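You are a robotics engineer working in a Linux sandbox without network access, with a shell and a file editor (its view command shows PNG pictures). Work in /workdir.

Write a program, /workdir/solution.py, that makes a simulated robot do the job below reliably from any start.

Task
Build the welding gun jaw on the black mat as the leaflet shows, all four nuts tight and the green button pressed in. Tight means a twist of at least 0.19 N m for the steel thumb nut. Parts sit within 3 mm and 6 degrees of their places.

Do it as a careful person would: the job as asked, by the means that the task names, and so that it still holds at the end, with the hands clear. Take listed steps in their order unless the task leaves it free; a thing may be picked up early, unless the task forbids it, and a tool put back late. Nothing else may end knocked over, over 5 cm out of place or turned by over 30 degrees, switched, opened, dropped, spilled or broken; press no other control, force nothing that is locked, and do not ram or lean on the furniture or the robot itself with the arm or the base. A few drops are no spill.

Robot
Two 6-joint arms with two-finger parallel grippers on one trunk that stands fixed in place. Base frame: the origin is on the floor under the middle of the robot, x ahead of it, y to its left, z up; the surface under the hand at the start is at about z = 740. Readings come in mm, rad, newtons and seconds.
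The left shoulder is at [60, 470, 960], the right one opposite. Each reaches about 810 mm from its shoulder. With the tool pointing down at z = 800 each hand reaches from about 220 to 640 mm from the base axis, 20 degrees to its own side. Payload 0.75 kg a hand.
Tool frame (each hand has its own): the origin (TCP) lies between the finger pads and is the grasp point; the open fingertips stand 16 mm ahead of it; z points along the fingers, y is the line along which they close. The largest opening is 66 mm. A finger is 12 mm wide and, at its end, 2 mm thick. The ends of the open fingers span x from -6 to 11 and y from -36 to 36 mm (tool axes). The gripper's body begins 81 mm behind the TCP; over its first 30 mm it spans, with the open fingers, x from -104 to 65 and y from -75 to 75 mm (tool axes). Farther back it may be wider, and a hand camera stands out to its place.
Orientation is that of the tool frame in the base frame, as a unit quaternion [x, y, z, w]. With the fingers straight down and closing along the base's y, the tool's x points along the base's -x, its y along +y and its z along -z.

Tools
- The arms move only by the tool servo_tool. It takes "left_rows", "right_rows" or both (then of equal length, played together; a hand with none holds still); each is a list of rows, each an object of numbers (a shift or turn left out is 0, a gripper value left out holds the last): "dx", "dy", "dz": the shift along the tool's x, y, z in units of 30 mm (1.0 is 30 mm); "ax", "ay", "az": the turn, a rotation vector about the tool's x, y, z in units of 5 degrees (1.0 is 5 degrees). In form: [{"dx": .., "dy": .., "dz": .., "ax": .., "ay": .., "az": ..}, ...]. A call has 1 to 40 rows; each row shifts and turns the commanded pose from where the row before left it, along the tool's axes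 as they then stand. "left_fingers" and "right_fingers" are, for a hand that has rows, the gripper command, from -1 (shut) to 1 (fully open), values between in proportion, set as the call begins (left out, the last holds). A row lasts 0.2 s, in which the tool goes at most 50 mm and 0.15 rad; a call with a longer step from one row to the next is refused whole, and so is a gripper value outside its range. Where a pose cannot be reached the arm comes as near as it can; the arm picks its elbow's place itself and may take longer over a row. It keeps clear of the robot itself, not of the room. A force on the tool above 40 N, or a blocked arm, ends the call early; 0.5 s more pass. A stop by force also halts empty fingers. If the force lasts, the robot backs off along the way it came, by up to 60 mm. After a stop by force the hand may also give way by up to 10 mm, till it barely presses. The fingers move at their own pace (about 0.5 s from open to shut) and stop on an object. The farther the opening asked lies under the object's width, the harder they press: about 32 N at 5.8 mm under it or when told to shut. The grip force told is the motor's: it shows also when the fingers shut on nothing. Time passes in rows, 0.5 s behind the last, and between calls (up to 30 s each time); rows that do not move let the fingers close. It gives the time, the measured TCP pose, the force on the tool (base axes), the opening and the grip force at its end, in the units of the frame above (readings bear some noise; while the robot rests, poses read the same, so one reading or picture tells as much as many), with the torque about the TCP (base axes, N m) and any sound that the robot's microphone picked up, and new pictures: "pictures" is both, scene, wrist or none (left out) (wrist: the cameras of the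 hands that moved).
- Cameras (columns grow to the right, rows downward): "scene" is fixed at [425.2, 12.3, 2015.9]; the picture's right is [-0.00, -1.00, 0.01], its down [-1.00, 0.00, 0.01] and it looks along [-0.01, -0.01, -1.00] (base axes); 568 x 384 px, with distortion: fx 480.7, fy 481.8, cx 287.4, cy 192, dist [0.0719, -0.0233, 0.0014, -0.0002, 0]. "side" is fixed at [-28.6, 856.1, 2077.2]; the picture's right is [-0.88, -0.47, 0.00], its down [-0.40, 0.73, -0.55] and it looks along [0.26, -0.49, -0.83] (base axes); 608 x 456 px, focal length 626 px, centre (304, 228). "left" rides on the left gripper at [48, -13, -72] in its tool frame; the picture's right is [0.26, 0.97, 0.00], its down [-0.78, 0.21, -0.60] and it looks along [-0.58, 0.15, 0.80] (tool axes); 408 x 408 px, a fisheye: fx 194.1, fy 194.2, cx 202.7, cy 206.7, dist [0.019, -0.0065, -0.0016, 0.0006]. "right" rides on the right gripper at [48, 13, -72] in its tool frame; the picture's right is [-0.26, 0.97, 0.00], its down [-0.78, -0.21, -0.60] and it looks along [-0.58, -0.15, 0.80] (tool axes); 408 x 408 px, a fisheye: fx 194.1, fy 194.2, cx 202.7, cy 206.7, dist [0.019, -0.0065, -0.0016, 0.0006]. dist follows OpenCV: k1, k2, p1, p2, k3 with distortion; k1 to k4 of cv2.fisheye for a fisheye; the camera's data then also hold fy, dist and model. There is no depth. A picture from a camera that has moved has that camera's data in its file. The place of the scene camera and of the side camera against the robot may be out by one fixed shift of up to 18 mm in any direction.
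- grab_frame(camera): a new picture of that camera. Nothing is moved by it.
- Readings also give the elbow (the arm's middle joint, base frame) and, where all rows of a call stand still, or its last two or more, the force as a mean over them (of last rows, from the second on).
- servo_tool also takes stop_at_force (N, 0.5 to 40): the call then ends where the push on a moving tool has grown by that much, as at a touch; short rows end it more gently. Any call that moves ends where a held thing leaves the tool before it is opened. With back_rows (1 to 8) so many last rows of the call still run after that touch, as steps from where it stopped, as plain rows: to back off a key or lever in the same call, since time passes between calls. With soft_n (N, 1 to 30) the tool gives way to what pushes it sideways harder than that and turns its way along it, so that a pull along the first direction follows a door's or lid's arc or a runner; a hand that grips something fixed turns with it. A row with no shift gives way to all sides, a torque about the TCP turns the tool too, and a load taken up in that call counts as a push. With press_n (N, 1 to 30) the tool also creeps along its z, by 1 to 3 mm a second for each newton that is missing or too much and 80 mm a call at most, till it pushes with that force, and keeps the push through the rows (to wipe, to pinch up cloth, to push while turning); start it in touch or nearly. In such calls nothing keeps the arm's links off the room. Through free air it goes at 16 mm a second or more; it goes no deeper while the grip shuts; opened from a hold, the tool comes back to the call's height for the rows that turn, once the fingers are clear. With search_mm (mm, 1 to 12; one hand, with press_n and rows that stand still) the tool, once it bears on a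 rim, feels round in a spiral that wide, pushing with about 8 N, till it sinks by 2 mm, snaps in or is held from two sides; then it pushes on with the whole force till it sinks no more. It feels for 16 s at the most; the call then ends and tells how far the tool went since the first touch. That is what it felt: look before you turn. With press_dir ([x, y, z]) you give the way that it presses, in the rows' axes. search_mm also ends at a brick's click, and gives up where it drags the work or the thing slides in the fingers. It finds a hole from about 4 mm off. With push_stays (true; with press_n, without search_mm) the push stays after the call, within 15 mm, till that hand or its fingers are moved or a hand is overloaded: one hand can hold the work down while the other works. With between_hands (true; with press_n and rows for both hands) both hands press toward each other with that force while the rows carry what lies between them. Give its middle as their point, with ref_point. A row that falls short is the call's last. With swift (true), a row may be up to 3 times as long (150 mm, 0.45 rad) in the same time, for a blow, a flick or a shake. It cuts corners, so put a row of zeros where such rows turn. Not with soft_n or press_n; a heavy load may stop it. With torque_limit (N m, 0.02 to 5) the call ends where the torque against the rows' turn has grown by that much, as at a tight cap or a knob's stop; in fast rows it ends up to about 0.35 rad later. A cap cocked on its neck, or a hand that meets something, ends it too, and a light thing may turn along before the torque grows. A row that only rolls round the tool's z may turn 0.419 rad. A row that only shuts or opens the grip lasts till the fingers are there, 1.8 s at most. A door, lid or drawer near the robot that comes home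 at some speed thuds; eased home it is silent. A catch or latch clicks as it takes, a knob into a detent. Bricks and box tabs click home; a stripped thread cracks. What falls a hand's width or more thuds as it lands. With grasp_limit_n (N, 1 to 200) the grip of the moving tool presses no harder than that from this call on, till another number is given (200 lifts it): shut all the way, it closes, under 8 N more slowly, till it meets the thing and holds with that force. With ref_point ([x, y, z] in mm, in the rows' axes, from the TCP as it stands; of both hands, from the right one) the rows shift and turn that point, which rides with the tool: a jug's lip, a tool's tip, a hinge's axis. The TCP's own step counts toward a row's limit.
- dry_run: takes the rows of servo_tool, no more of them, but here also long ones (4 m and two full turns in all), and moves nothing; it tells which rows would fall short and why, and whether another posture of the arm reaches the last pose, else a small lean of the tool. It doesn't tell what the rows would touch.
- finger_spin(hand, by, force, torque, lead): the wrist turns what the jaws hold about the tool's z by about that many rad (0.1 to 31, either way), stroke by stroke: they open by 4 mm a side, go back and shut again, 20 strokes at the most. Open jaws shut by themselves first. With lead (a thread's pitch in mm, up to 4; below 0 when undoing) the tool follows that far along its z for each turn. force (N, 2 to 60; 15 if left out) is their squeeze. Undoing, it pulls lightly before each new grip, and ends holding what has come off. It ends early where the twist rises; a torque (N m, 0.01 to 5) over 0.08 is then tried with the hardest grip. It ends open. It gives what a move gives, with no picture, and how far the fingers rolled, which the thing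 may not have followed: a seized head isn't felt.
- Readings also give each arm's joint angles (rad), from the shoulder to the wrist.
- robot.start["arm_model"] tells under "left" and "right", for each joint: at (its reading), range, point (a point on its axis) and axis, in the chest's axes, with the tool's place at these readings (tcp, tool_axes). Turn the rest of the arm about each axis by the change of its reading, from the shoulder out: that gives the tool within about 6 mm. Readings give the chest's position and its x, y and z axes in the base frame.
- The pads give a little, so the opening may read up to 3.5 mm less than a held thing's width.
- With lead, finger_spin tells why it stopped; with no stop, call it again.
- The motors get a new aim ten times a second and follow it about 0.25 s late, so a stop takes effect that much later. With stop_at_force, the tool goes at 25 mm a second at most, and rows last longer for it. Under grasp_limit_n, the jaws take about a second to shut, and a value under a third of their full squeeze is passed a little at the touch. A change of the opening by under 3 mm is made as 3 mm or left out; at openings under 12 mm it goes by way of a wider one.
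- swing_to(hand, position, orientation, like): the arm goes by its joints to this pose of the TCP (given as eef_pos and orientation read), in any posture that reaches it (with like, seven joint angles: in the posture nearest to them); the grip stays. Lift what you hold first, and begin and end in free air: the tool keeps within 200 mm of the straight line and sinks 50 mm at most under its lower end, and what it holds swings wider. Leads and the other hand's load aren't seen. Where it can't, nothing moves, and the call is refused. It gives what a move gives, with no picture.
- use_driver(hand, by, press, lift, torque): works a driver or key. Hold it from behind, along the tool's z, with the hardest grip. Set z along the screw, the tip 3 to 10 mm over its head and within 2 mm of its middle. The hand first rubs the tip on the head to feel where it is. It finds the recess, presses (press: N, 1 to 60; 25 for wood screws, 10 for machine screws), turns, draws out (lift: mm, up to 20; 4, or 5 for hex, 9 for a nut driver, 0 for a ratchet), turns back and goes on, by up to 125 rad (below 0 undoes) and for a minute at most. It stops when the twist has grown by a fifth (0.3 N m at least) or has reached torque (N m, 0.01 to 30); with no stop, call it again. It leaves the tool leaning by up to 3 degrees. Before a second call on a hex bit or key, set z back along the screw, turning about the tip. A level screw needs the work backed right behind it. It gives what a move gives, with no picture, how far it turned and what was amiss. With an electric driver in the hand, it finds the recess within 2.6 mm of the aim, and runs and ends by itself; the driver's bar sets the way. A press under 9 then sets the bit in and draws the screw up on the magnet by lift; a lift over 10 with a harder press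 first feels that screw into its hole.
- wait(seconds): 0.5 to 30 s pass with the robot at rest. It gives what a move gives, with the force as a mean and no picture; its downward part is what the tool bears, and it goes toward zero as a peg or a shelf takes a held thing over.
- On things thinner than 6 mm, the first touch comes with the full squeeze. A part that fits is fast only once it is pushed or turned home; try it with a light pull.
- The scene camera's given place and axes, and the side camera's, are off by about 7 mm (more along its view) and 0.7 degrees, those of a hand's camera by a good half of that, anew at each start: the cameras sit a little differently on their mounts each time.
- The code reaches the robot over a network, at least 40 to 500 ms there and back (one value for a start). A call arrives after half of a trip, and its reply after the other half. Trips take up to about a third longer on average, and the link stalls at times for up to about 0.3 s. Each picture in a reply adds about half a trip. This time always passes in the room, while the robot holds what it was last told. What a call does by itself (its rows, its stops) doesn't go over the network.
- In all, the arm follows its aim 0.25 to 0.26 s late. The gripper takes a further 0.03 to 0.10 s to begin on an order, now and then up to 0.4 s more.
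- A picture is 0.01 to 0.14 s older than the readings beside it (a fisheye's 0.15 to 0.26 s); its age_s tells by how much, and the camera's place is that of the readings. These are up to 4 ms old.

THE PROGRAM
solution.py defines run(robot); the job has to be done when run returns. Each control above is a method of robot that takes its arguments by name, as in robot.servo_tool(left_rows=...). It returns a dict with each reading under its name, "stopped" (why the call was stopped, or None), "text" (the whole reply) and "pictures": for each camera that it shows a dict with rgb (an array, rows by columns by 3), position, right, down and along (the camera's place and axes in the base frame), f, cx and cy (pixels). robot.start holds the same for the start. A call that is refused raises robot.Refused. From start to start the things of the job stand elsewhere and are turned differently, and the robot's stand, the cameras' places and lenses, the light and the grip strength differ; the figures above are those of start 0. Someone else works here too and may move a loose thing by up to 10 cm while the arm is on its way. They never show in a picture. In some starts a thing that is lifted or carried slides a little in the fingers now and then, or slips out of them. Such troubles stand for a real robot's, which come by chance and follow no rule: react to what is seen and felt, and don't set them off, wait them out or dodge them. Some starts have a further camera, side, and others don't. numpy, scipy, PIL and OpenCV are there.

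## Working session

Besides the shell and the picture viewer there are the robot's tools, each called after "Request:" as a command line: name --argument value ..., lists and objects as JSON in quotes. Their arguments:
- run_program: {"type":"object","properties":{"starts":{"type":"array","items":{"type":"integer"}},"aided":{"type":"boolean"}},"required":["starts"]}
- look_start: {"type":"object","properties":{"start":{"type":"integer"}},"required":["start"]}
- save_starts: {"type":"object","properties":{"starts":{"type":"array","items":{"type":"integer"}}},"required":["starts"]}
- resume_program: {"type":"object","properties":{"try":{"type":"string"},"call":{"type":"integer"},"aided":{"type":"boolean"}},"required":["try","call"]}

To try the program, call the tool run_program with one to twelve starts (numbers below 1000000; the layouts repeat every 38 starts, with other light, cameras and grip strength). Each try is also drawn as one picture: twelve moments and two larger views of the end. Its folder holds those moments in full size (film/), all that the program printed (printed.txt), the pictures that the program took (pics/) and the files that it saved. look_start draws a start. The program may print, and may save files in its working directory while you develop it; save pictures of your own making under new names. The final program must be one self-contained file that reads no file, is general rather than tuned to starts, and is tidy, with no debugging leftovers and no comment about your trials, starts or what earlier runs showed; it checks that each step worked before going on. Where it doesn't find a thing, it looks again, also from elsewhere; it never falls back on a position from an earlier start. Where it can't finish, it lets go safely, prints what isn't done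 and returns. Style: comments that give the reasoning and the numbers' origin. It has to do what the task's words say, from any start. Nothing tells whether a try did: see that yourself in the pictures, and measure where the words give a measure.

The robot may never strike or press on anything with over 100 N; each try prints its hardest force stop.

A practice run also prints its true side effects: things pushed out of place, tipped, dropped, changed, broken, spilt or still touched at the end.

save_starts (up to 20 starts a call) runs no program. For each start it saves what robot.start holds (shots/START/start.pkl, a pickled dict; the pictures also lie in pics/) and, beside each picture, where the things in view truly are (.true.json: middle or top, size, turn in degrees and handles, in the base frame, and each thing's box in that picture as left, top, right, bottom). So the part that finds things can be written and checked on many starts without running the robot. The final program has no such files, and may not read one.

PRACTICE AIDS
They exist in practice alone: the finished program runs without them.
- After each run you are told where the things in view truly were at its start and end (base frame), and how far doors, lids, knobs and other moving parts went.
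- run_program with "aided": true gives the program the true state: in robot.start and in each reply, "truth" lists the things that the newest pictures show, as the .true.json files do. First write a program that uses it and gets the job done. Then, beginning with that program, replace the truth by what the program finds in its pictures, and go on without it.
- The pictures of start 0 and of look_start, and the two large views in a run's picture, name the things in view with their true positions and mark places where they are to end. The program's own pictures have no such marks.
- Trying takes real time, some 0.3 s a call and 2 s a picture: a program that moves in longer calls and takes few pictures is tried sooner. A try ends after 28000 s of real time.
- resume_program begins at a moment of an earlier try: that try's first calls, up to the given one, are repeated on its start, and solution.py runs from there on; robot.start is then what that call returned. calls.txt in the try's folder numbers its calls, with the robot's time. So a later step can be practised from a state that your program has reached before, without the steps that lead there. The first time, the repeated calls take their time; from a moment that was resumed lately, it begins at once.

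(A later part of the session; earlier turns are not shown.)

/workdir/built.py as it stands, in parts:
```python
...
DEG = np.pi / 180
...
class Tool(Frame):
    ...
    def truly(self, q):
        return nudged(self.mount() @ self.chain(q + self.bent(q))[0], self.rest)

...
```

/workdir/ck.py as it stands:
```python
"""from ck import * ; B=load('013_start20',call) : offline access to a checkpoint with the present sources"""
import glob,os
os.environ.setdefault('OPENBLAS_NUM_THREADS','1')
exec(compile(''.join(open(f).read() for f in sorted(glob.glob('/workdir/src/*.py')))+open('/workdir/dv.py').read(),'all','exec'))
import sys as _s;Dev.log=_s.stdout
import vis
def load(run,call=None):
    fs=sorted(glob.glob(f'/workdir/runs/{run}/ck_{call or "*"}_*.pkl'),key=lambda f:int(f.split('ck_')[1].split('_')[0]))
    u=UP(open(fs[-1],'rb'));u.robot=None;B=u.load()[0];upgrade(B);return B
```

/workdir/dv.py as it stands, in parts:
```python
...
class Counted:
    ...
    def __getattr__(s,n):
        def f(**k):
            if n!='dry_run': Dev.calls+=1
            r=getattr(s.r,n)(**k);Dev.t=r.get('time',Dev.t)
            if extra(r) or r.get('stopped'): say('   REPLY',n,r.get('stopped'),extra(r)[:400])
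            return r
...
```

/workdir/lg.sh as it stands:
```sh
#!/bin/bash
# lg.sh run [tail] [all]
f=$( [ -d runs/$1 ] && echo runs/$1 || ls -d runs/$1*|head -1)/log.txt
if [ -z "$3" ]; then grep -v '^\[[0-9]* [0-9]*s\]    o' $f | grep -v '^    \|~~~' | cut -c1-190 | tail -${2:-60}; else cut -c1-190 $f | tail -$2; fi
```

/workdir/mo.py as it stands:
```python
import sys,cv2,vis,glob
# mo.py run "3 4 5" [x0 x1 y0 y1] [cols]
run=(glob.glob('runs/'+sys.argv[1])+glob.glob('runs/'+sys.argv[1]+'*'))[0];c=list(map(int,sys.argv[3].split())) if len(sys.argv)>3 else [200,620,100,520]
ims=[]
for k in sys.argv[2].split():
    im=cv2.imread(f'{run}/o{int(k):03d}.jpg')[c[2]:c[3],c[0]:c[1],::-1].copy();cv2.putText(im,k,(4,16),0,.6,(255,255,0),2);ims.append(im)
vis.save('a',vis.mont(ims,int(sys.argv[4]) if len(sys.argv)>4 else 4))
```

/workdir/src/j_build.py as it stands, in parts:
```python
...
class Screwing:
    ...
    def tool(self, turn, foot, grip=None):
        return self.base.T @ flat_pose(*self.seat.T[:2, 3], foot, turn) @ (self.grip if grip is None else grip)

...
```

```bash
cd /workdir && ./lg.sh 040_start14 2000 all | awk -F'[][ ]' '$2>=133 && $2<=173' | cut -c1-150
```

```text
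[133 439s]    o75 l 0.86 s1.1 n6 F[ 0.09 -0.35 -2.53] w45.9 z799 cpu0.1
[133 439s]   RESULT [-0.06 -0.02 -0.02] z 8.0 tilt 0.6 base [453.09 173.26] -89.6
[133 439s]     TRUE brown insulating strip [50.3  1.5 11. ] yaw -90.0 tilt 0 foot/top [ 8.7 14.7]
[133 439s]   workplace False cpu1.5
[133 439s] SEAT 5 straight arm
[134 443s]    o76 l 0.94 s1.5 n9 F[ 3.93 -4.68 -1.08] w65.9 z849 cpu0.1
[135 447s]    o77 l 0.91 s1.2 n8 F[-2.19  4.29  0.46] w65.9 z848 cpu0.1
[135 447s]    track straight arm 0.00
[135 447s]   SEARCH straight arm [338.17  48.66 755.  ]
[136 449s]    o78 l 0.91 s0.6 n9 F[ 2.54 -4.39 -1.26] w65.9 z882 cpu0.1
[137 452s]    o79 l 0.90 s1.0 n9 F[ 3.32 -3.66 -0.88] w65.9 z881 cpu0.1
[138 455s]    o80 l 0.94 s1.5 n7 F[-2.54  4.37 -0.24] w65.9 z878 cpu0.1
[139 458s]    o81 l 0.89 s1.3 n9 F[-4.68  5.39 -0.21] w65.9 z878 cpu0.1
[140 462s]    o82 l 0.88 s0.9 n9 F[-2.59  5.9  -0.98] w65.9 z879 cpu0.1
[140 462s]   found [array([336., -18., 749.])]
[141 465s]    o83 l 0.89 s0.8 n8 F[ 3.32 -6.68 -1.11] w65.9 z850 cpu0.0
[142 469s]    o84 l 0.90 s1.5 n8 F[-2.76  4.3   0.49] w65.9 z849 cpu0.1
[143 472s]    o85 l 0.96 s0.9 n5 F[ 3.16 -4.34 -1.91] w65.9 z809 cpu0.1
[144 476s]    o86 l 0.90 s1.7 n10 F[ 2.63 -4.38 -1.71] w65.9 z807 cpu0.1
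[144 476s]   confirm link pin False [334.  80. 748.] [] cpu0.3
[144 476s]    track link pin 0.00
[145 480s]    o87 l 0.91 s1.4 n8 F[-2.6   5.71  0.2 ] w65.9 z850 cpu0.1
[146 484s]    o88 l 0.92 s1.0 n8 F[-0.79  0.68  0.98] w65.9 z847 cpu0.1
[146 484s]   plan left g0 cost 1.16 tilt 7 q6 33 open 46 rise 0.0  -> GOAL [453. 173. 757.] tilt 8 q6 48 open 46 rise 0.0  cpu0.0
[147 486s]    o89 l 0.87 s0.7 n6 F[ 0.55 -0.68  1.49] w45.9 z796 cpu0.1
[148 488s]    o90 l 0.91 s1.5 n5 F[-1.75  2.99  1.17] w45.9 z761 cpu0.1
[149 489s]   hold w29.7 mid [-15.21   4.29  15.2 ]
[150 491s]    REPLY servo_tool stopped in row 7 (left hand): the held thing left the tool; the commanded pose is now the measured one stopped in row 7
[150 491s]   TROUBLE the left hand was stopped: stopped in row 7 (left hand): the held thing left the tool; the commanded pose is now the measured one
[154 496s]    o91 l 0.91 s1.0 n7 F[ 0.42 -0.42 -2.77] w32.9 z817 cpu0.1
[154 496s]   SEARCH straight arm [340.15 -24.66 755.  ]
[155 499s]    o92 l 0.89 s1.2 n8 F[ 2.19 -4.17 -1.31] w65.9 z880 cpu0.1
[156 502s]    o93 l 0.95 s0.7 n7 F[ 3.84 -5.11 -0.98] w65.9 z881 cpu0.1
[157 505s]    o94 l 0.92 s0.6 n9 F[-3.4   6.1  -0.18] w65.9 z879 cpu0.1
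[158 508s]    o95 l 0.93 s1.8 n8 F[-4.74  6.14  0.01] w65.9 z879 cpu0.1
[159 512s]    o96 l 0.89 s1.1 n6 F[-1.6   4.46  0.26] w65.9 z879 cpu0.1
[159 512s]   found [array([337., -18., 749.])]
[160 516s]    o97 l 0.90 s0.6 n7 F[ 2.99 -6.5  -1.48] w65.9 z849 cpu0.1
[161 520s]    o98 l 0.91 s1.1 n8 F[ 2.69 -4.58 -1.58] w65.9 z849 cpu0.1
[161 520s]   plan left g0 cost 1.16 tilt 7 q6 33 open 46 rise 0.0  -> GOAL [453. 173. 757.] tilt 8 q6 48 open 46 rise 0.0  cpu0.0
[162 522s]    o99 l 0.89 s1.5 n6 F[ 0.13 -0.21  1.36] w45.9 z796 cpu0.1
[163 524s]    o100 l 0.89 s1.2 n4 F[ 0.55 -0.74  1.24] w45.9 z761 cpu0.0
[164 526s]   hold w29.7 mid [-17.05   4.31  14.84]
[165 528s]    o101 l 0.93 s2.0 n6 F[ 0.13 -0.04 -6.61] w29.7 z798 cpu0.1
[165 528s]   plan left g4 cost 1.10  -> GOAL [453. 173. 757.] tilt 8 q6 49 open 47 rise 0.0  cpu0.0
[166 531s]    o102 l 0.84 s1.1 n6 F[-5.39  5.81 -3.82] w29.7 z845 cpu0.1
[166 531s]      gate 38.0 h 81.0 miss [ 0.47  0.95  0.33 -0.19  0.26]
[167 532s]    o103 l 0.84 s1.9 n6 F[ 0.06 -0.73 -2.5 ] w29.7 z833 cpu0.0
[167 532s]      gate 38.0 h 69.1 miss [ 0.53  1.07 -0.3  -0.09  0.19]
[168 535s]    o104 l 0.91 s1.5 n6 F[-0.56  0.51 -2.62] w29.7 z804 cpu0.1
[168 535s]      gate 38.0 h 40.5 miss [-0.99  0.93 -0.05 -0.3  -0.24]
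[169 537s]    o105 l 0.91 s1.2 n6 F[-4.66  4.78  1.8 ] w29.7 z801 cpu0.1
[169 537s]      gate 38.0 h 38.1 miss [1.16 2.22 0.38 0.19 0.34]
[169 537s]      wobble
[170 541s]    o106 l 0.90 s1.7 n6 F[-4.65  4.38 -3.24] w29.7 z796 cpu0.1
[170 541s]      gate 38.0 h 34.0 miss [-0.4   0.74  0.44  1.81 -0.12]
[171 543s]    o107 l 0.84 s1.6 n6 F[-3.21  4.38  0.87] w29.7 z777 cpu0.1
[171 543s]      gate 38.0 h 14.9 miss [ 0.56  0.54  0.99  1.69 -0.01]
[173 546s]    o108 l 0.85 s1.0 n7 F[ 0.7  -0.12 -2.9 ] w46.7 z802 cpu0.1
[173 546s]   RESULT [-0.14  0.12  0.77] z 19.4 tilt 2.5 base [453.28 173.76] -89.8
[173 546s]     TRUE straight copper arm [132.8   9.3  21.9] yaw -90.0 tilt 3 foot/top [ 3.7 41.7]
[173 546s] SEAT 6 hooked arm
```

```bash
cd /workdir && ./lg.sh 040_start14 2000 all | awk -F'[][ ]' '$2>=173 && $2<=372' | grep -v "    o[0-9]* . 0.[789]" | cut -c1-130
```

```text
[173 546s]   RESULT [-0.14  0.12  0.77] z 19.4 tilt 2.5 base [453.28 173.76] -89.8
[173 546s]     TRUE straight copper arm [132.8   9.3  21.9] yaw -90.0 tilt 3 foot/top [ 3.7 41.7]
[173 546s] SEAT 6 hooked arm
[175 556s]   plan left g0 cost 3.14 tilt 15 q6 -63 open 48 rise 0.0 ['thumb nut'] -> GOAL [504.  54. 757.] tilt 15 q6 -127 open 48
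[175 556s]   plan left g0 cost 2.97 tilt 15 q6 39 open 39 rise 0.0  -> spot [416. 604. 740.] tilt 15 q6 -80 open 48 rise 0.0  cpu0
[178 567s]   hold w31.9 mid [-10.92  22.     8.68]
[179 569s]   plan left g4 cost 1.14  -> GOAL [416. 604. 740.] tilt 15 q6 -80 open 49 rise 0.0  cpu0.0
[181 580s]    o114 l False F[ 0.58 -0.11 -1.54] w31.9 z779 cpu0.0
[185 588s]    o115 l 0.63 s0.4 n1 F[ 3.78  1.38 -1.97] w65.9 z849 cpu0.0
[186 592s]   plan left g0 cost 1.55 tilt 15 q6 48 open 48 rise 0.0  -> GOAL [504.  54. 757.] tilt 15 q6 -127 open 48 rise 0.4  cpu
[187 595s]    o117 l 1.00 s0.7 n1 F[-3.89 -0.55  0.85] w47.8 z793 cpu0.0
[190 600s]   hold w31.9 mid [ 16.26 -21.98  17.05]
[191 602s]    o119 l 1.00 s0.1 n1 F[ 0.51  0.32 -6.86] w31.9 z797 cpu0.0
[191 602s]   plan left g4 cost 1.47  -> GOAL [504.  54. 757.] tilt 16 q6 -126 open 49 rise 2.1  cpu0.0
[192 609s]      gate 38.0 h 74.1 miss [-0.67 -0.24  0.27  0.8  -0.19]
[193 610s]      gate 38.0 h 64.8 miss [-0.5  -0.8   0.01  1.1   0.25]
[194 612s]      gate 38.0 h 40.4 miss [ 0.66  0.85  0.04 -1.   -0.14]
[195 614s]      gate 38.0 h 37.5 miss [ 1.47  0.74  0.09 -0.17 -0.41]
[195 614s]      wobble
[196 619s]      gate 38.0 h 28.5 miss [-0.24 -1.41 -0.72  0.97 -0.28]
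[197 621s]      gate 38.0 h 12.9 miss [-1.37 -1.06 -0.9   0.67 -0.02]
[199 624s]   RESULT [-0.81 -0.27 -0.84] z 16.2 tilt 7.0 base [453.4  173.76] -89.6
[199 624s]     TRUE hooked copper arm [162.3  72.4  19.9] yaw -89.0 tilt 7 foot/top [-4.3 46.7]
[199 624s] SEAT 7 white washer
[201 632s]   confirm white washer True [577. 442. 771.] [('washer', 189, 0.54, 21), ('washer', 174, 0.84, 0), ('washer', 149, 0.33
[201 632s]   plan left g0 cost 1.31 tilt 9 q6 -3 open 64 rise 0.0  -> GOAL [504.  54. 778.] tilt 8 q6 -146 open 64 rise 1.3  cpu0.
[202 636s]    track white washer 0.66
[203 638s]    o130 l 0.65 s1.9 n3 F[0.62 0.1  1.86] w65.9 z781 cpu0.0
[204 640s]   hold w47.0 mid [ 3.61  0.   11.29]
[205 642s]   plan left g4 cost 1.19  -> GOAL [504.  54. 778.] tilt 10 q6 18 open 64 rise 0.0  cpu0.0
[206 649s]      gate 38.0 h 77.0 miss [-1.37 -1.16  0.31 -0.26  0.36]
[207 650s]      gate 38.0 h 66.1 miss [-1.63 -1.7   0.71  0.28  0.22]
[208 652s]      gate 38.0 h 38.0 miss [-1.06 -1.38  0.02  0.2  -0.12]
[209 654s]      gate 38.0 h 31.1 miss [ 0.59  1.02  0.09  0.3  -0.16]
[211 658s]   RESULT [-0.36  0.29 -0.63] z 33.5 tilt 6.3 base [452.96 174.21] -89.5
[211 658s]     TRUE white thrust washer [125.7  51.9  36.9] yaw -152.0 tilt 7 foot/top [32.7 43.7]
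[211 658s]     TRUE white thrust washer [123.7  51.   10.9] yaw 75.0 tilt 1 foot/top [ 8.7 14.7]
[211 658s] SEAT 8 brown strip
[215 673s]   plan NONE cpu0.0
[215 673s]   plan right g0 cost 2.55 tilt 0 q6 -84 open 46 rise 0.0  -> spot [330.   0. 740.] tilt 0 q6 -52 open 46 rise 0.0  cpu1
[218 683s]   hold w28.9 mid [ 3.66  0.01 16.06]
[219 685s]   plan right g4 cost 1.08  -> GOAL [330.   0. 740.] tilt 0 q6 -53 open 46 rise 0.0  cpu0.0
[220 690s]    o142 r 0.58 s1.6 n3 F[-3.9  -6.16  0.74] w28.9 z774 cpu0.0
[225 702s]   plan left g0 cost 1.24 tilt 0 q6 7 open 46 rise 0.0  -> GOAL [453. 126. 779.] tilt 0 q6 48 open 46 rise 0.0  cpu0.1
[230 720s]   hold w28.9 mid [ 4.06  0.02 15.83]
[231 722s]   plan left g4 cost 1.03  -> GOAL [453. 126. 779.] tilt 0 q6 48 open 46 rise 0.0  cpu0.0
[232 725s]      gate 38.0 h 81.5 miss [ 2.31  0.92  0.14 -0.15  0.31]
[233 727s]      gate 38.0 h 66.5 miss [ 0.34 -0.32  0.16 -0.15 -0.2 ]
[234 729s]      gate 38.0 h 40.7 miss [ 0.01 -0.31 -0.13  0.38 -0.  ]
[235 731s]      gate 38.0 h 32.0 miss [0.74 0.46 0.11 0.38 0.07]
[237 735s]   RESULT [ 0.47 -0.3   2.76] z 38.1 tilt 5.9 base [453.13 172.97] -89.3
[237 735s]     TRUE brown insulating strip [52.   1.3 41. ] yaw -90.0 tilt 6 foot/top [32.7 51.7]
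[237 735s]     TRUE brown insulating strip [50.   0.3 11. ] yaw -90.0 tilt 0 foot/top [ 8.7 14.7]
[237 735s] SEAT 9 air cylinder
[241 750s]   plan NONE cpu0.0
[241 750s]   plan right g0 cost 2.51 tilt 0 q6 101 open 41 rise 0.0  -> spot [310.  48. 740.] tilt 0 q6 -52 open 41 rise 0.0  cpu0
[242 753s]    o155 r 1.00 s0.5 n2 F[-5.05 -2.4   0.98] w41.0 z802 cpu0.0
[245 758s]   hold w25.7 mid [11.67 -0.01 10.16]
[246 760s]   plan right g4 cost 1.09  -> GOAL [310.  48. 740.] tilt 0 q6 -53 open 43 rise 0.0  cpu0.0
[248 771s]    o158 r 0.68 s0.7 n4 F[ 1.05  1.69 -0.01] w25.7 z782 cpu0.0
[253 783s]   plan left g0 cost 1.35 tilt 8 q6 8 open 41 rise 0.0  -> GOAL [553. 179. 751.] tilt 8 q6 58 open 41 rise 0.4  cpu0.0
[257 799s]    o162 l 0.69 s1.7 n4 F[-0.57  0.62  1.46] w41.0 z763 cpu0.0
[259 802s]   hold w25.7 mid [-2.54 -0.02 14.09]
[260 804s]   plan left g4 cost 1.35  -> GOAL [553. 179. 751.] tilt 8 q6 58 open 43 rise 2.7  cpu0.0
[261 808s]      gate 57.0 h 72.6 miss [-0.8  -0.71 -0.68  0.33  0.7 ]
[262 811s]    track air cylinder 0.69
[262 811s]      gate 57.0 h 57.4 miss [-0.1  -1.24 -2.36  0.3  -0.39]
[263 815s]      gate 57.0 h 51.1 miss [ 0.38 -0.46  0.12 -0.02 -0.22]
[264 819s]    track air cylinder 0.63
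[264 819s]      gate 57.0 h 10.2 miss [-0.19  0.34  0.9   0.45 -0.63]
[266 823s]   RESULT [ 0.03 -0.16  1.71] z 10.5 tilt 2.1 base [452.95 173.28] -89.2
[266 823s]     TRUE small air cylinder [ 60.8 100.2  22. ] yaw -91.0 tilt 0 foot/top [ 8.7 36.7]
[266 823s] SEAT 10 black spacer
[268 834s]   confirm black spacer True [405. 523. 749.] [('spacer', 111, 0.99, 0)] cpu0.3
[268 834s]   plan left g0 cost 1.16 tilt 0 q6 -6 open 34 rise 0.0  -> GOAL [553. 180. 763.] tilt 0 q6 43 open 34 rise 0.1  cpu0.4
[271 840s]   hold w16.7 mid [ 3.19 -0.   12.01]
[272 842s]   plan left g4 cost 1.15  -> GOAL [553. 180. 763.] tilt 0 q6 73 open 34 rise 0.8  cpu0.1
[273 848s]    track black spacer 0.58
[273 848s]      gate 57.0 h 72.5 miss [ 0.04 -0.25  1.46 -0.48  0.1 ]
[274 850s]    track black spacer 0.54
[274 850s]      gate 57.0 h 58.2 miss [ 0.46 -0.32  1.5  -1.55 -0.23]
[275 853s]    track black spacer 0.00
[275 853s]    track black spacer 0.00
[275 853s]      gate 57.0 h 50.5 miss [-0.29  0.18  0.05  0.07  0.37]
[276 855s]    track black spacer 0.00
[276 855s]    track black spacer 0.00
[276 855s]      gate 57.0 h 20.2 miss [0.03 0.11 0.   0.3  0.23]
[278 859s]    track black spacer 0.57
[278 859s]   RESULT [-0.84 -0.26  0.32] z 20.3 tilt 1.4 base [452.97 172.93] -89.6
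[278 859s]     TRUE black spacer [ -1.3 102.   29.1] yaw -121.0 tilt 0 foot/top [20.7 38.7]
[278 859s] SEAT 11 link pin
[280 868s]   confirm link pin True [553. 553. 753.] [('pin', 62, 0.92, 1), ('nut', 30, 0.33, 89)] cpu0.4
[280 868s]   plan left g0 cost 1.67 tilt 15 q6 -79 open 30 rise 0.0  -> GOAL [554.  54. 757.] tilt 15 q6 167 open 30 rise 0.8  cpu
[282 874s]    o182 l 0.58 s1.1 n2 F[0.99 0.52 1.74] w29.7 z774 cpu0.0
[283 876s]   hold w12.7 mid [ 1.78 -0.06 22.23]
[284 878s]   plan left g4 cost 1.50  -> GOAL [554.  54. 757.] tilt 14 q6 168 open 30 rise 1.2  cpu0.0
[286 894s]      gate 28 h 44.4 miss [-1.25 -0.58 -0.1   0.13  0.27]
[287 896s]      gate 28 h 28.0 miss [-0.77 -1.28  0.25  0.16  0.03]
[288 898s]    track link pin 0.67
[288 898s]      gate 28 h 19.0 miss [-0.3   0.88  1.36  0.65  0.  ]
[289 899s]      gate 20 h 18.7 miss [ 1.35 -1.59  1.56  0.87 -0.25]
[290 901s]      gate 20 h 16.6 miss [ 1.72 -0.07  1.48  1.56  0.03]
[294 914s]   TROUBLE the link pin does not sit right
[299 924s]   confirm link pin False [551.  53. 773.] [('pin', 17, 0.9, 1), ('pin', 14, 0.54, 142), ('pin', 8, 0.61, 32)] cpu2.2
[299 924s]   plan left g0 cost 2.05 tilt 21 q6 6 open 30 rise 0.0  -> GOAL [554.  54. 757.] tilt 23 q6 6 open 30 rise 1.4  cpu0.1
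[302 932s]   hold w12.7 mid [ 5.46 -0.02 22.02]
[303 934s]   plan left g4 cost 1.56  -> GOAL [554.  54. 757.] tilt 24 q6 7 open 30 rise 2.4  cpu0.0
[304 936s]      gate 28 h 51.4 miss [ 0.9   6.45 -0.    0.01 -0.03]
[305 939s]      gate 28 h 31.7 miss [ 0.95  0.01  0.06 -0.12  0.03]
[306 941s]      gate 28 h 19.0 miss [-0.25 -0.17 -0.66  0.57  0.03]
[307 943s]    track air cylinder 0.68
[307 943s]      gate 20 h 18.9 miss [ 1.63 -3.45 -0.75  0.77 -0.09]
[308 945s]      gate 20 h 17.5 miss [ 2.38 -0.73 -0.64  0.35 -0.26]
[310 948s]   RESULT [0.03 0.27 3.32] z 17.3 tilt 0.9 base [453.12 173.5 ] -89.5
[310 948s]     TRUE steel link pin [123.5  99.7  30. ] yaw -39.0 tilt 10 foot/top [17.7 43.7]
[310 948s] SEAT 12 handle plate
[313 959s]    o204 r False F[-8.29 -1.62  0.51] w65.6 z857 cpu0.0
[314 963s]    o205 r False F[-4.45 -1.69  0.29] w65.6 z857 cpu0.0
[314 963s]   plan NONE cpu0.0
[314 963s]   plan right g0 cost 3.61 tilt 45 q6 60 open 66 rise 0.0  -> spot [282.  29. 740.] tilt 45 q6 120 open 66 rise 0.0  cpu
[315 966s]    o206 r False F[-8.1  -3.55  2.02] w65.6 z812 cpu0.0
[317 970s]   hold w57.8 mid [ 1.03 -2.4  17.05]
[318 972s]    REPLY servo_tool stopped in row 9 (right hand): the arm was blocked; the commanded pose is now the measured one stop
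[318 972s]   TROUBLE the right hand was stopped: stopped in row 9 (right hand): the arm was blocked; the commanded pose is now the
[319 973s]    REPLY servo_tool None stops so far: 1
[320 974s]    REPLY swing_to None stops so far: 1
[321 976s]    REPLY servo_tool None stops so far: 1
[321 976s]    o208 r False F[ 15.21   6.05 -10.05] w57.8 z774 cpu0.0
[321 976s]   plan right g4 cost 1.30  -> GOAL [ 528. -197.  740.] tilt 42 q6 113 open 66 rise 0.0  cpu0.1
[322 981s]    REPLY servo_tool None stops so far: 1
[322 981s]    o209 r False F[ 2.43  1.85 -5.27] w57.8 z788 cpu0.0
[323 982s]    REPLY servo_tool None stops so far: 1
[324 984s]    REPLY servo_tool None stops so far: 1
[325 985s]    REPLY servo_tool None stops so far: 1
[326 988s]    REPLY servo_tool None stops so far: 1
[326 988s]    o210 r 1.00 s0.6 n1 F[-0.63  0.08 -2.83] w65.9 z859 cpu0.0
[327 992s]    REPLY servo_tool None stops so far: 1
[327 992s]    o211 r 1.00 s1.1 n1 F[-3.28 -1.04  0.8 ] w65.9 z860 cpu0.0
[327 992s]   plan NONE cpu0.0
[327 992s]   plan right g0 cost 2.36 tilt 7 q6 -51 open 35 rise 0.0  -> spot [282.  29. 740.] tilt 8 q6 -36 open 35 rise 0.0  cpu0
[328 995s]    REPLY servo_tool None stops so far: 1
[328 995s]    o212 r 1.00 s0.3 n1 F[-6.22 -2.2   0.66] w35.1 z815 cpu0.0
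[329 997s]    REPLY servo_tool None stops so far: 1
[330 998s]    REPLY servo_tool None stops so far: 1
[330 998s]   hold w19.7 mid [ 6.18 -3.2  12.48]
[331 1000s]    REPLY servo_tool None stops so far: 1
[331 1000s]    o214 r 1.00 s0.6 n1 F[-0.82 -0.41 -7.6 ] w19.7 z807 cpu0.0
[331 1000s]   plan right g4 cost 1.09  -> GOAL [282.  29. 740.] tilt 7 q6 -36 open 37 rise 0.0  cpu0.0
[332 1005s]    REPLY servo_tool None stops so far: 1
[333 1006s]    REPLY servo_tool None stops so far: 1
[334 1008s]    REPLY servo_tool None stops so far: 1
[335 1010s]    REPLY servo_tool None stops so far: 1
[336 1012s]    REPLY servo_tool None stops so far: 1
[337 1016s]    REPLY servo_tool None stops so far: 1
[337 1016s]   plan left g0 cost 1.16 tilt 8 q6 32 open 35 rise 0.0  -> GOAL [453. 174. 781.] tilt 8 q6 55 open 35 rise 0.0  cpu0.0
[338 1023s]    REPLY servo_tool None stops so far: 1
[339 1024s]    REPLY swing_to None stops so far: 1
[340 1030s]    REPLY servo_tool None stops so far: 1
[341 1032s]    REPLY servo_tool None stops so far: 1
[342 1034s]    REPLY servo_tool None stops so far: 1
[343 1035s]    REPLY servo_tool None stops so far: 1
[343 1035s]   hold w19.7 mid [ 2.88  3.22 13.77]
[344 1037s]    REPLY servo_tool None stops so far: 1
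[344 1037s]    o220 l 0.57 s0.3 n2 F[ 2.42 -3.31 -7.45] w19.7 z812 cpu0.0
[344 1037s]   plan left g4 cost 1.10  -> GOAL [453. 173. 781.] tilt 8 q6 55 open 37 rise 0.0  cpu0.0
[345 1042s]    REPLY servo_tool None stops so far: 1
[345 1042s]    track handle plate 0.00
[345 1042s]    track handle plate 0.00
[345 1042s]    o221 l False F[ -3.37 -12.56   2.22] w20.2 z849 cpu0.1
[345 1042s]      gate 62.0 h 72.8 miss [ 24.94 -17.52  -1.64  -1.5   -2.53]
[346 1046s]    REPLY servo_tool None stops so far: 1
[346 1046s]    track handle plate 0.00
[346 1046s]    track handle plate 0.00
[346 1046s]    o222 l False F[-3.21 -8.65  5.71] w19.7 z858 cpu0.1
[346 1046s]      gate 62.0 h 81.4 miss [19.86 -5.01  0.64 -2.65 -0.73]
[347 1051s]    REPLY servo_tool None stops so far: 1
[347 1051s]    track handle plate 0.00
[347 1051s]    track handle plate 0.00
[347 1051s]    o223 l False F[ -2.65 -13.83   8.39] w19.7 z851 cpu0.1
[347 1051s]      gate 62.0 h 74.6 miss [23.14 -5.19  0.34 -3.35 -1.08]
[347 1051s]      wobble
[348 1055s]    REPLY servo_tool None stops so far: 1
[348 1055s]    track handle plate 0.00
[348 1055s]    track handle plate 0.00
[348 1055s]    o224 l False F[-7.98 -5.91  6.58] w19.7 z849 cpu0.1
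[348 1055s]      gate 62.0 h 72.8 miss [21.63 -4.61  0.76 -2.85 -1.08]
[349 1058s]    REPLY servo_tool None stops so far: 1
[349 1058s]    track handle plate 0.00
[349 1058s]    track handle plate 0.00
[349 1058s]    o225 l False F[ -0.1  -12.88   5.82] w20.0 z852 cpu0.1
[349 1058s]      gate 62.0 h 75.2 miss [18.64 -4.84  0.23 -2.47 -1.13]
[350 1063s]    REPLY servo_tool None stops so far: 1
[350 1063s]    track handle plate 0.00
[350 1063s]    track handle plate 0.00
[350 1063s]    o226 l False F[ -4.46 -12.69  11.04] w20.0 z848 cpu0.1
[350 1063s]      gate 62.0 h 71.4 miss [21.66 -5.63  0.09 -3.28 -0.72]
[350 1063s]      wobble
[351 1067s]    REPLY servo_tool None stops so far: 1
[351 1067s]    track handle plate 0.00
[351 1067s]    track handle plate 0.00
[351 1067s]    o227 l False F[-5.6  -7.63  7.96] w19.7 z848 cpu0.1
[351 1067s]      gate 62.0 h 71.8 miss [18.43 -4.23  0.52 -2.9  -0.7 ]
[352 1069s]    REPLY servo_tool None stops so far: 1
[352 1069s]    track handle plate 0.00
[352 1069s]    track handle plate 0.00
[352 1069s]    o228 l False F[ -1.28 -12.43   6.03] w20.0 z849 cpu0.1
[352 1069s]      gate 62.0 h 72.3 miss [15.45 -4.59 -0.11 -2.18 -0.96]
[353 1073s]    REPLY servo_tool None stops so far: 1
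[353 1073s]    track handle plate 0.00
[353 1073s]    track handle plate 0.00
[353 1073s]    o229 l False F[ -0.84 -15.32  13.06] w20.0 z846 cpu0.1
[353 1073s]      gate 62.0 h 69.1 miss [17.42 -5.11 -0.42 -3.05  0.09]
[353 1073s]      wobble
[354 1077s]    REPLY servo_tool None stops so far: 1
[354 1077s]    track handle plate 0.00
[354 1077s]    track handle plate 0.00
[354 1077s]    o230 l False F[-7.75 -4.78  9.09] w19.7 z846 cpu0.1
[354 1077s]      gate 62.0 h 69.7 miss [15.3  -3.48  0.22 -2.29  0.31]
[355 1081s]    REPLY servo_tool None stops so far: 1
[355 1081s]    track handle plate 0.00
[355 1081s]    track handle plate 0.00
[355 1081s]    o231 l False F[ -2.71 -11.67   8.23] w19.7 z851 cpu0.1
[355 1081s]      gate 62.0 h 74.2 miss [10.99 -2.69 -0.35 -2.19  0.34]
[356 1085s]    REPLY servo_tool None stops so far: 1
[356 1085s]    track handle plate 0.00
[356 1085s]    track handle plate 0.00
[356 1085s]    o232 l False F[ -0.75 -14.02  13.09] w20.0 z846 cpu0.1
[356 1085s]      gate 62.0 h 69.0 miss [13.3  -3.86 -0.42 -2.57  0.35]
[356 1085s]      wobble
[357 1089s]    REPLY servo_tool None stops so far: 1
[357 1089s]    track handle plate 0.00
[357 1089s]    track handle plate 0.00
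[357 1089s]    o233 l False F[-8.99 -3.03 10.3 ] w20.0 z845 cpu0.1
[357 1089s]      gate 62.0 h 68.2 miss [11.6  -3.36 -0.21 -2.11  0.16]
[358 1093s]    REPLY servo_tool None stops so far: 1
[358 1093s]    track handle plate 0.00
[358 1093s]    track handle plate 0.00
[358 1093s]    o234 l False F[ -0.32 -12.95   8.78] w19.7 z848 cpu0.1
[358 1093s]      gate 62.0 h 71.5 miss [ 8.41 -2.61 -0.37 -1.87  0.33]
[359 1096s]    REPLY servo_tool None stops so far: 1
[359 1096s]    track handle plate 0.00
[359 1096s]    track handle plate 0.00
[359 1096s]    o235 l False F[-4.93 -9.75 13.82] w20.0 z843 cpu0.1
[359 1096s]      gate 62.0 h 66.4 miss [10.34 -4.4  -0.79 -2.41  0.69]
[359 1096s]      wobble
[360 1101s]    REPLY servo_tool None stops so far: 1
[360 1101s]    track handle plate 0.00
[360 1101s]    track handle plate 0.00
[360 1101s]    o236 l False F[-8.51 -2.46 10.21] w20.0 z842 cpu0.1
[360 1101s]      gate 62.0 h 65.5 miss [ 9.38 -4.11 -0.4  -1.64  0.43]
[361 1104s]    REPLY servo_tool None stops so far: 1
[361 1104s]    track handle plate 0.00
[361 1104s]    track handle plate 0.00
[361 1104s]    o237 l False F[  0.56 -12.43   7.09] w19.7 z844 cpu0.1
[361 1104s]      gate 62.0 h 67.4 miss [ 6.14 -2.74 -0.65 -1.57  0.5 ]
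[362 1108s]    REPLY servo_tool None stops so far: 1
[362 1108s]    track handle plate 0.00
[362 1108s]    track handle plate 0.00
[362 1108s]    o238 l False F[-3.52 -6.42 12.42] w20.0 z841 cpu0.1
[362 1108s]      gate 62.0 h 64.4 miss [ 6.98 -3.95 -0.79 -1.54  0.56]
[362 1108s]      wobble
[363 1112s]    REPLY servo_tool None stops so far: 1
[363 1112s]    track handle plate 0.00
[363 1112s]    track handle plate 0.00
[363 1112s]    o239 l False F[-8.78 -1.63  9.58] w20.2 z839 cpu0.1
[363 1112s]      gate 62.0 h 63.0 miss [ 6.72 -3.99 -0.49 -1.21  0.47]
[364 1116s]    REPLY servo_tool None stops so far: 1
[364 1116s]    track handle plate 0.00
[364 1116s]    track handle plate 0.00
[364 1116s]    o240 l False F[  1.12 -12.37   9.35] w20.0 z841 cpu0.1
[364 1116s]      gate 62.0 h 65.1 miss [ 4.97 -3.36 -0.83 -1.19  0.72]
[365 1119s]    REPLY servo_tool None stops so far: 1
[365 1119s]    track handle plate 0.00
[365 1119s]    track handle plate 0.00
[365 1119s]    o241 l False F[-1.61 -7.32 12.32] w20.0 z840 cpu0.1
[365 1119s]      gate 62.0 h 63.9 miss [ 5.72 -4.03 -1.11 -1.58  0.88]
[365 1119s]      wobble
[366 1123s]    REPLY servo_tool None stops so far: 1
[366 1123s]    track handle plate 0.00
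[366 1123s]    track handle plate 0.00
[366 1123s]    o242 l False F[-9.35  0.52  9.28] w20.2 z838 cpu0.1
[366 1123s]      gate 62.0 h 62.2 miss [ 4.9  -3.17 -0.64 -0.84  0.47]
[367 1127s]    REPLY servo_tool None stops so far: 1
[367 1127s]    track handle plate 0.00
[367 1127s]    track handle plate 0.00
[367 1127s]    o243 l False F[  0.3  -10.84   5.85] w20.0 z842 cpu0.1
[367 1127s]      gate 62.0 h 65.5 miss [ 2.39 -2.48 -0.85 -0.81  0.42]
[368 1129s]    REPLY servo_tool None stops so far: 1
[368 1129s]    track handle plate 0.00
[368 1129s]    track handle plate 0.00
[368 1129s]    o244 l False F[-1.98 -3.93 11.54] w20.2 z838 cpu0.1
[368 1129s]      gate 62.0 h 61.9 miss [ 4.8  -4.05 -0.91 -0.91  0.57]
[368 1129s]      wobble
[369 1134s]    REPLY servo_tool None stops so far: 1
[369 1134s]    track handle plate 0.00
[369 1134s]    track handle plate 0.00
[369 1134s]    o245 l False F[-9.64  1.38  8.51] w20.2 z838 cpu0.1
[369 1134s]      gate 62.0 h 61.4 miss [ 3.76 -3.73 -0.5  -0.73  0.6 ]
[369 1134s]   TROUBLE the handle plate does not go on
[370 1135s]    REPLY servo_tool None stops so far: 1
[371 1137s]    REPLY servo_tool None stops so far: 1
[371 1137s]    track handle plate 0.00
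[371 1137s]    track handle plate 0.00
[371 1137s]    o246 l False F[  1.36  -2.71 -10.45] w19.7 z847 cpu0.1
[371 1137s]   plan left g4 cost 1.11  -> GOAL [477. 578. 740.] tilt 8 q6 43 open 37 rise 0.0  cpu0.1
[372 1142s]    REPLY servo_tool stopped in row 20 (left hand): the held thing left the tool; the commanded pose is now the measure
[372 1142s]   TROUBLE the left hand was stopped: stopped in row 20 (left hand): the held thing left the tool; the commanded pose i
```

```bash
cd /workdir && sed -i "s/if extra(r) or r.get('stopped'): say/if extra(r) and not re.match('stops so far: \\\\d+$',extra(r)) or r.get('stopped'): say/" dv.py && grep -n "o21[5-9]\|o22[01]" runs/040_start14/log.txt; python3 mo.py 040_start14 "206 208 219 220 221 222" "0 816 0 816" 3
```

```text
451:[332 1005s]    o215 r 0.88 s0.8 n3 F[ 0.82  1.9  -3.28] w19.7 z792 cpu0.0
456:[336 1012s]    o216 r 0.82 s0.9 n3 F[ 3.46  5.36 -1.36] w65.9 z859 cpu0.0
458:[337 1016s]    o217 r 0.76 s1.0 n5 F[-0.72 -1.32 -2.45] w65.9 z861 cpu0.0
463:[340 1030s]    o218 l 0.74 s0.9 n2 F[-3.29  5.89  0.95] w34.8 z816 cpu0.0
465:[341 1032s]    o219 l 0.83 s1.1 n2 F[ 0.01 -0.5   1.46] w34.8 z774 cpu0.0
470:[344 1037s]    o220 l 0.57 s0.3 n2 F[ 2.42 -3.31 -7.45] w19.7 z812 cpu0.0
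475:[345 1042s]    o221 l False F[ -3.37 -12.56   2.22] w20.2 z849 cpu0.1
```

View /workdir/v/a.png

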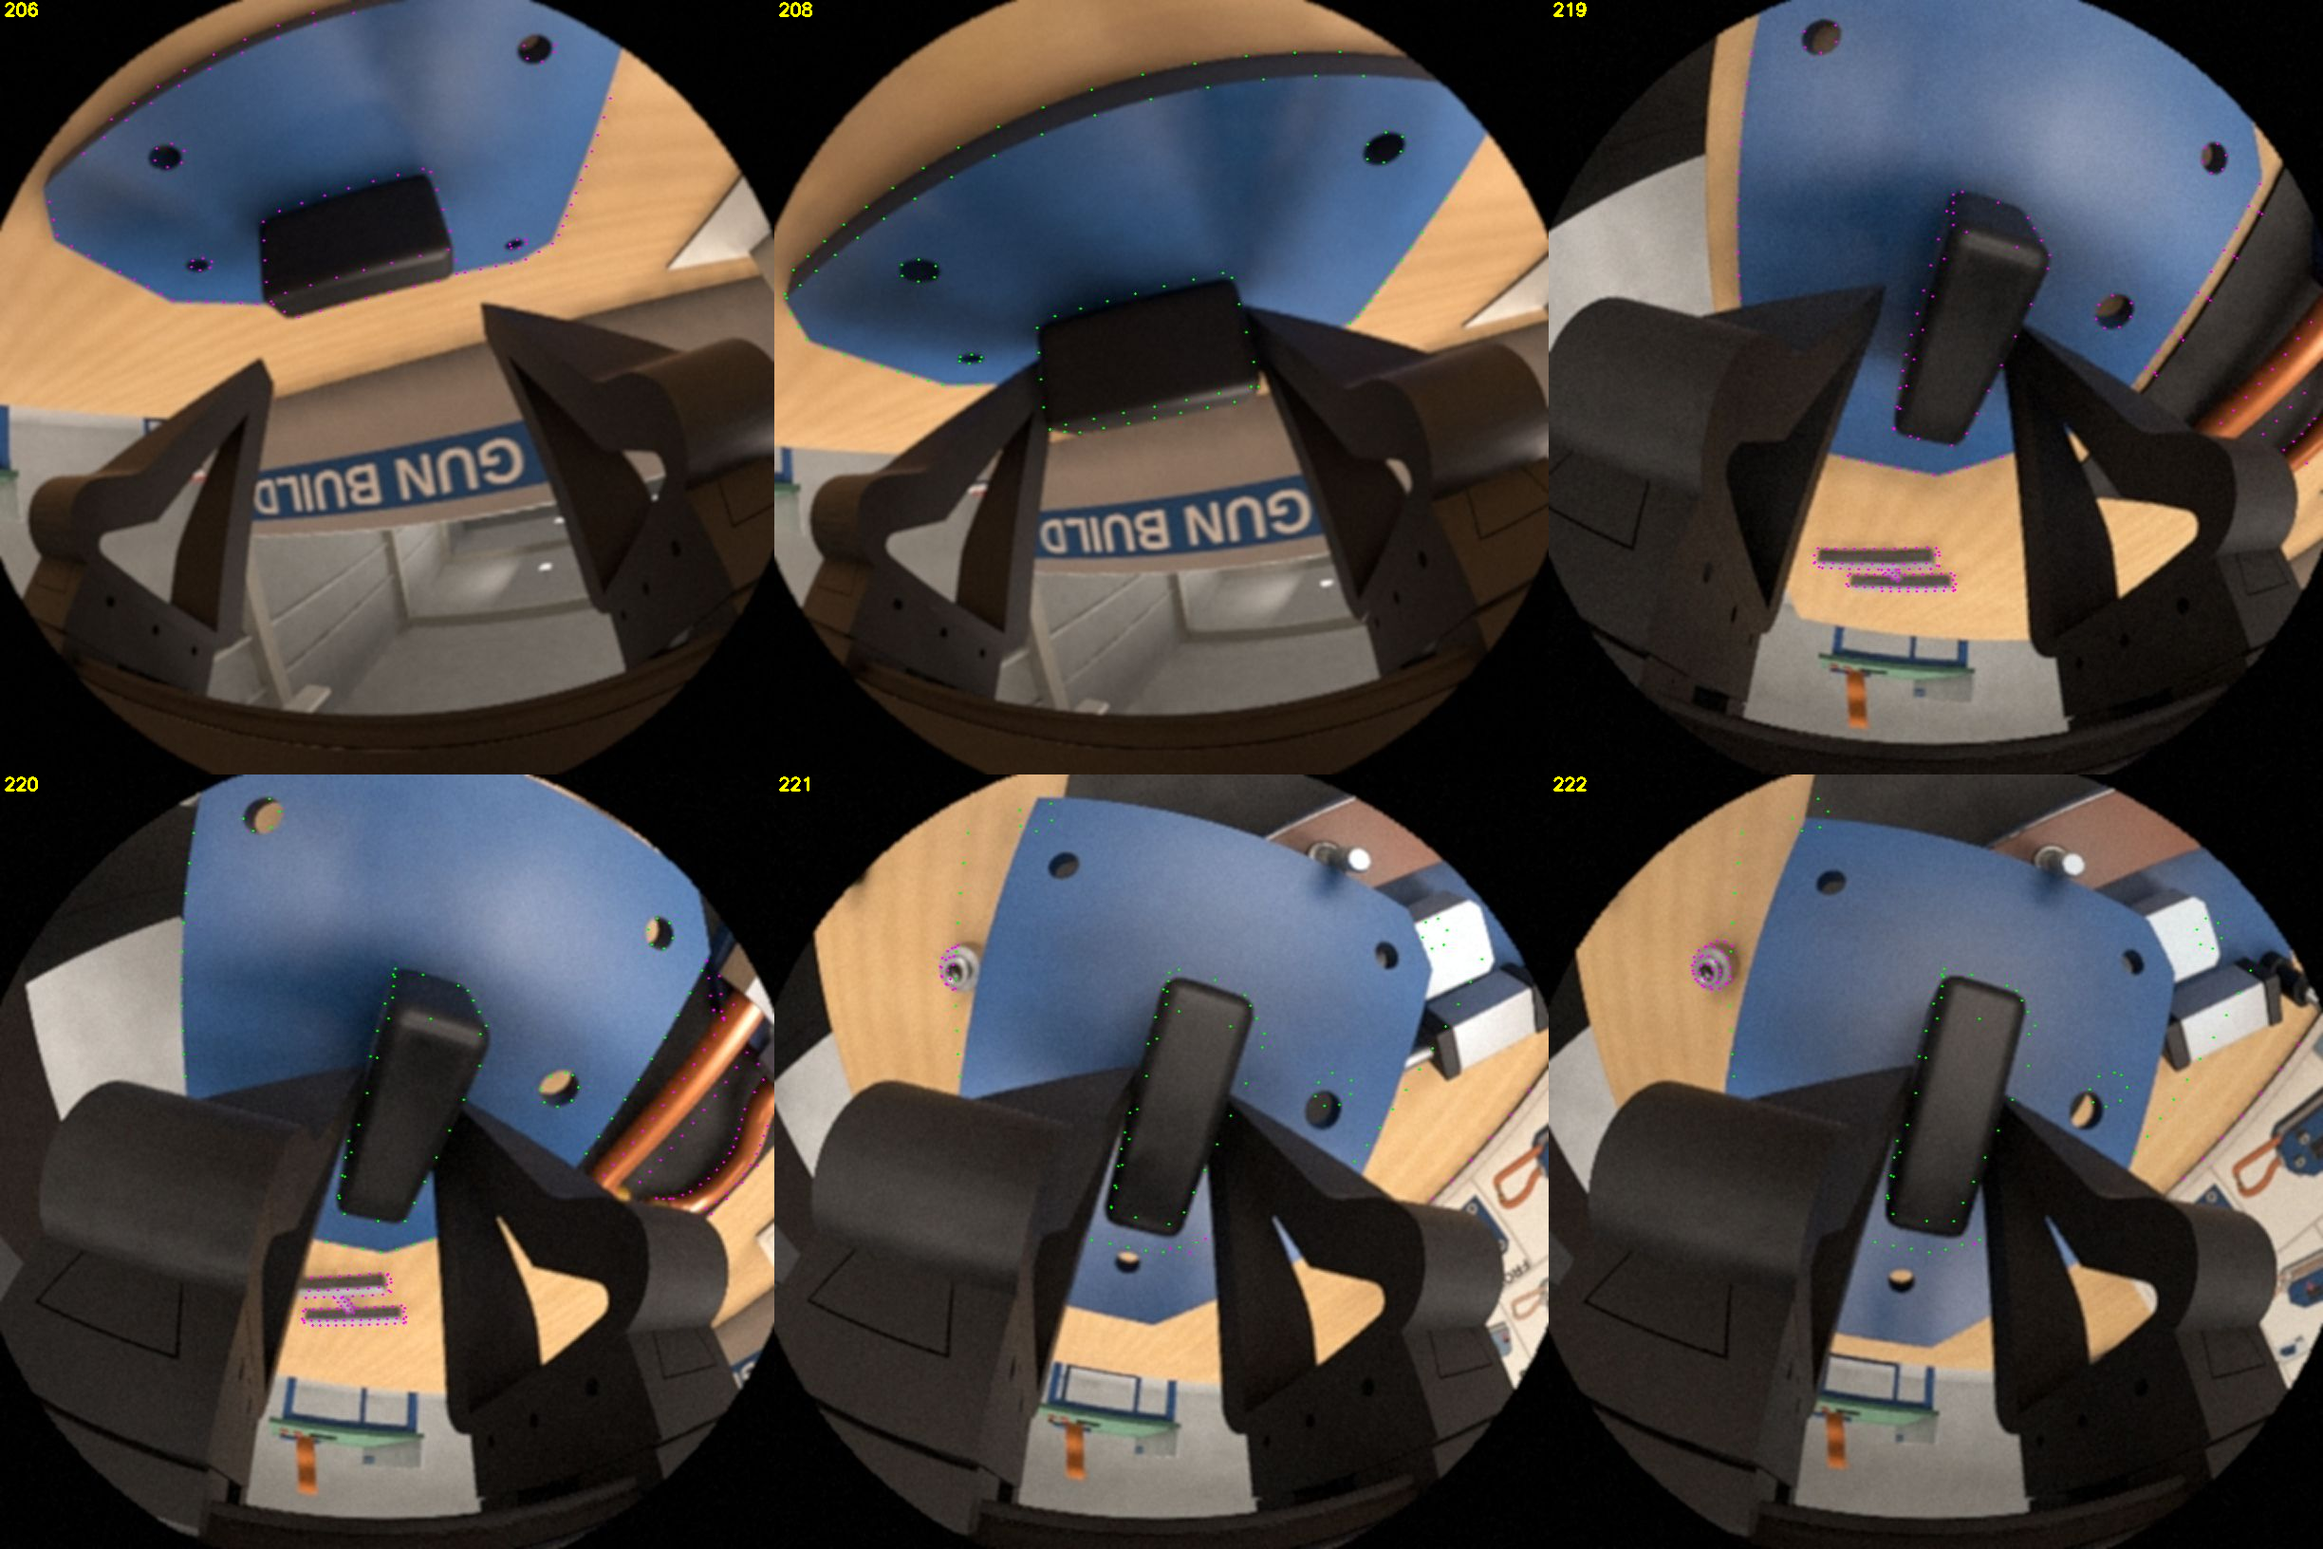

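```bash
cd /workdir && cat > t41.py <<'E'
from ck import *
M=pickle.load(open('runs/040_start14/moves.pkl','rb'))
B=load('040_start14',310)
a=B.arms[0]
for m in M:
    if 344<=m['call']<=345:
        print(m['call'],m['side'],len(m['path']))
        for q in m['path']:
            T=a.tool.truly(q);print('   ',T[:3,3].round(),(q/DEG).round(),round(np.arccos(-T[2,2])/DEG))
        print('got',a.tool.truly(m['q'])[:3,3].round())
E
python3 t41.py; sed -n '344,346p' runs/040_start14/calls.txt | cut -c1-300; ls runs/040_start14/film
```

```text
344 left 2
    [328. -34. 791.] [-61.  52.  60.  -5.  61.  26.] 7
    [328. -34. 808.] [-61.  50.  60.  -5.  63.  26.] 7
got [329. -38. 811.]
345 left 10
    [329. -38. 834.] [-61.  49.  58.  -5.  66.  25.] 8
    [329. -38. 857.] [-61.  47.  56.  -5.  69.  25.] 8
    [357. -21. 857.] [-57.  47.  56.  -5.  70.  29.] 8
    [384.  -2. 857.] [-54.  47.  56.  -5.  70.  32.] 8
    [410.  18. 857.] [-51.  47.  55.  -6.  71.  35.] 8
    [435.  39. 856.] [-47.  48.  55.  -6.  71.  39.] 8
    [458.  62. 857.] [-44.  48.  55.  -6.  72.  42.] 8
    [480.  86. 857.] [-40.  48.  55.  -7.  72.  46.] 8
    [501. 111. 857.] [-37.  48.  55.  -7.  73.  49.] 8
    [501. 111. 856.] [-37.  48.  55.  -7.  72.  49.] 8
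got [482.  85. 848.]
344 1037.2 s servo_tool
345 1041.9 s servo_tool
346 1045.5 s servo_tool
00_0s.png
01_40s.png
02_79s.png
03_153s.png
04_228s.png
05_323s.png
06_409s.png
07_564s.png
08_783s.png
09_970s.png
10_1135s.png
11_1268s.pngall:2762: SyntaxWarning: invalid escape sequence '\d'
```

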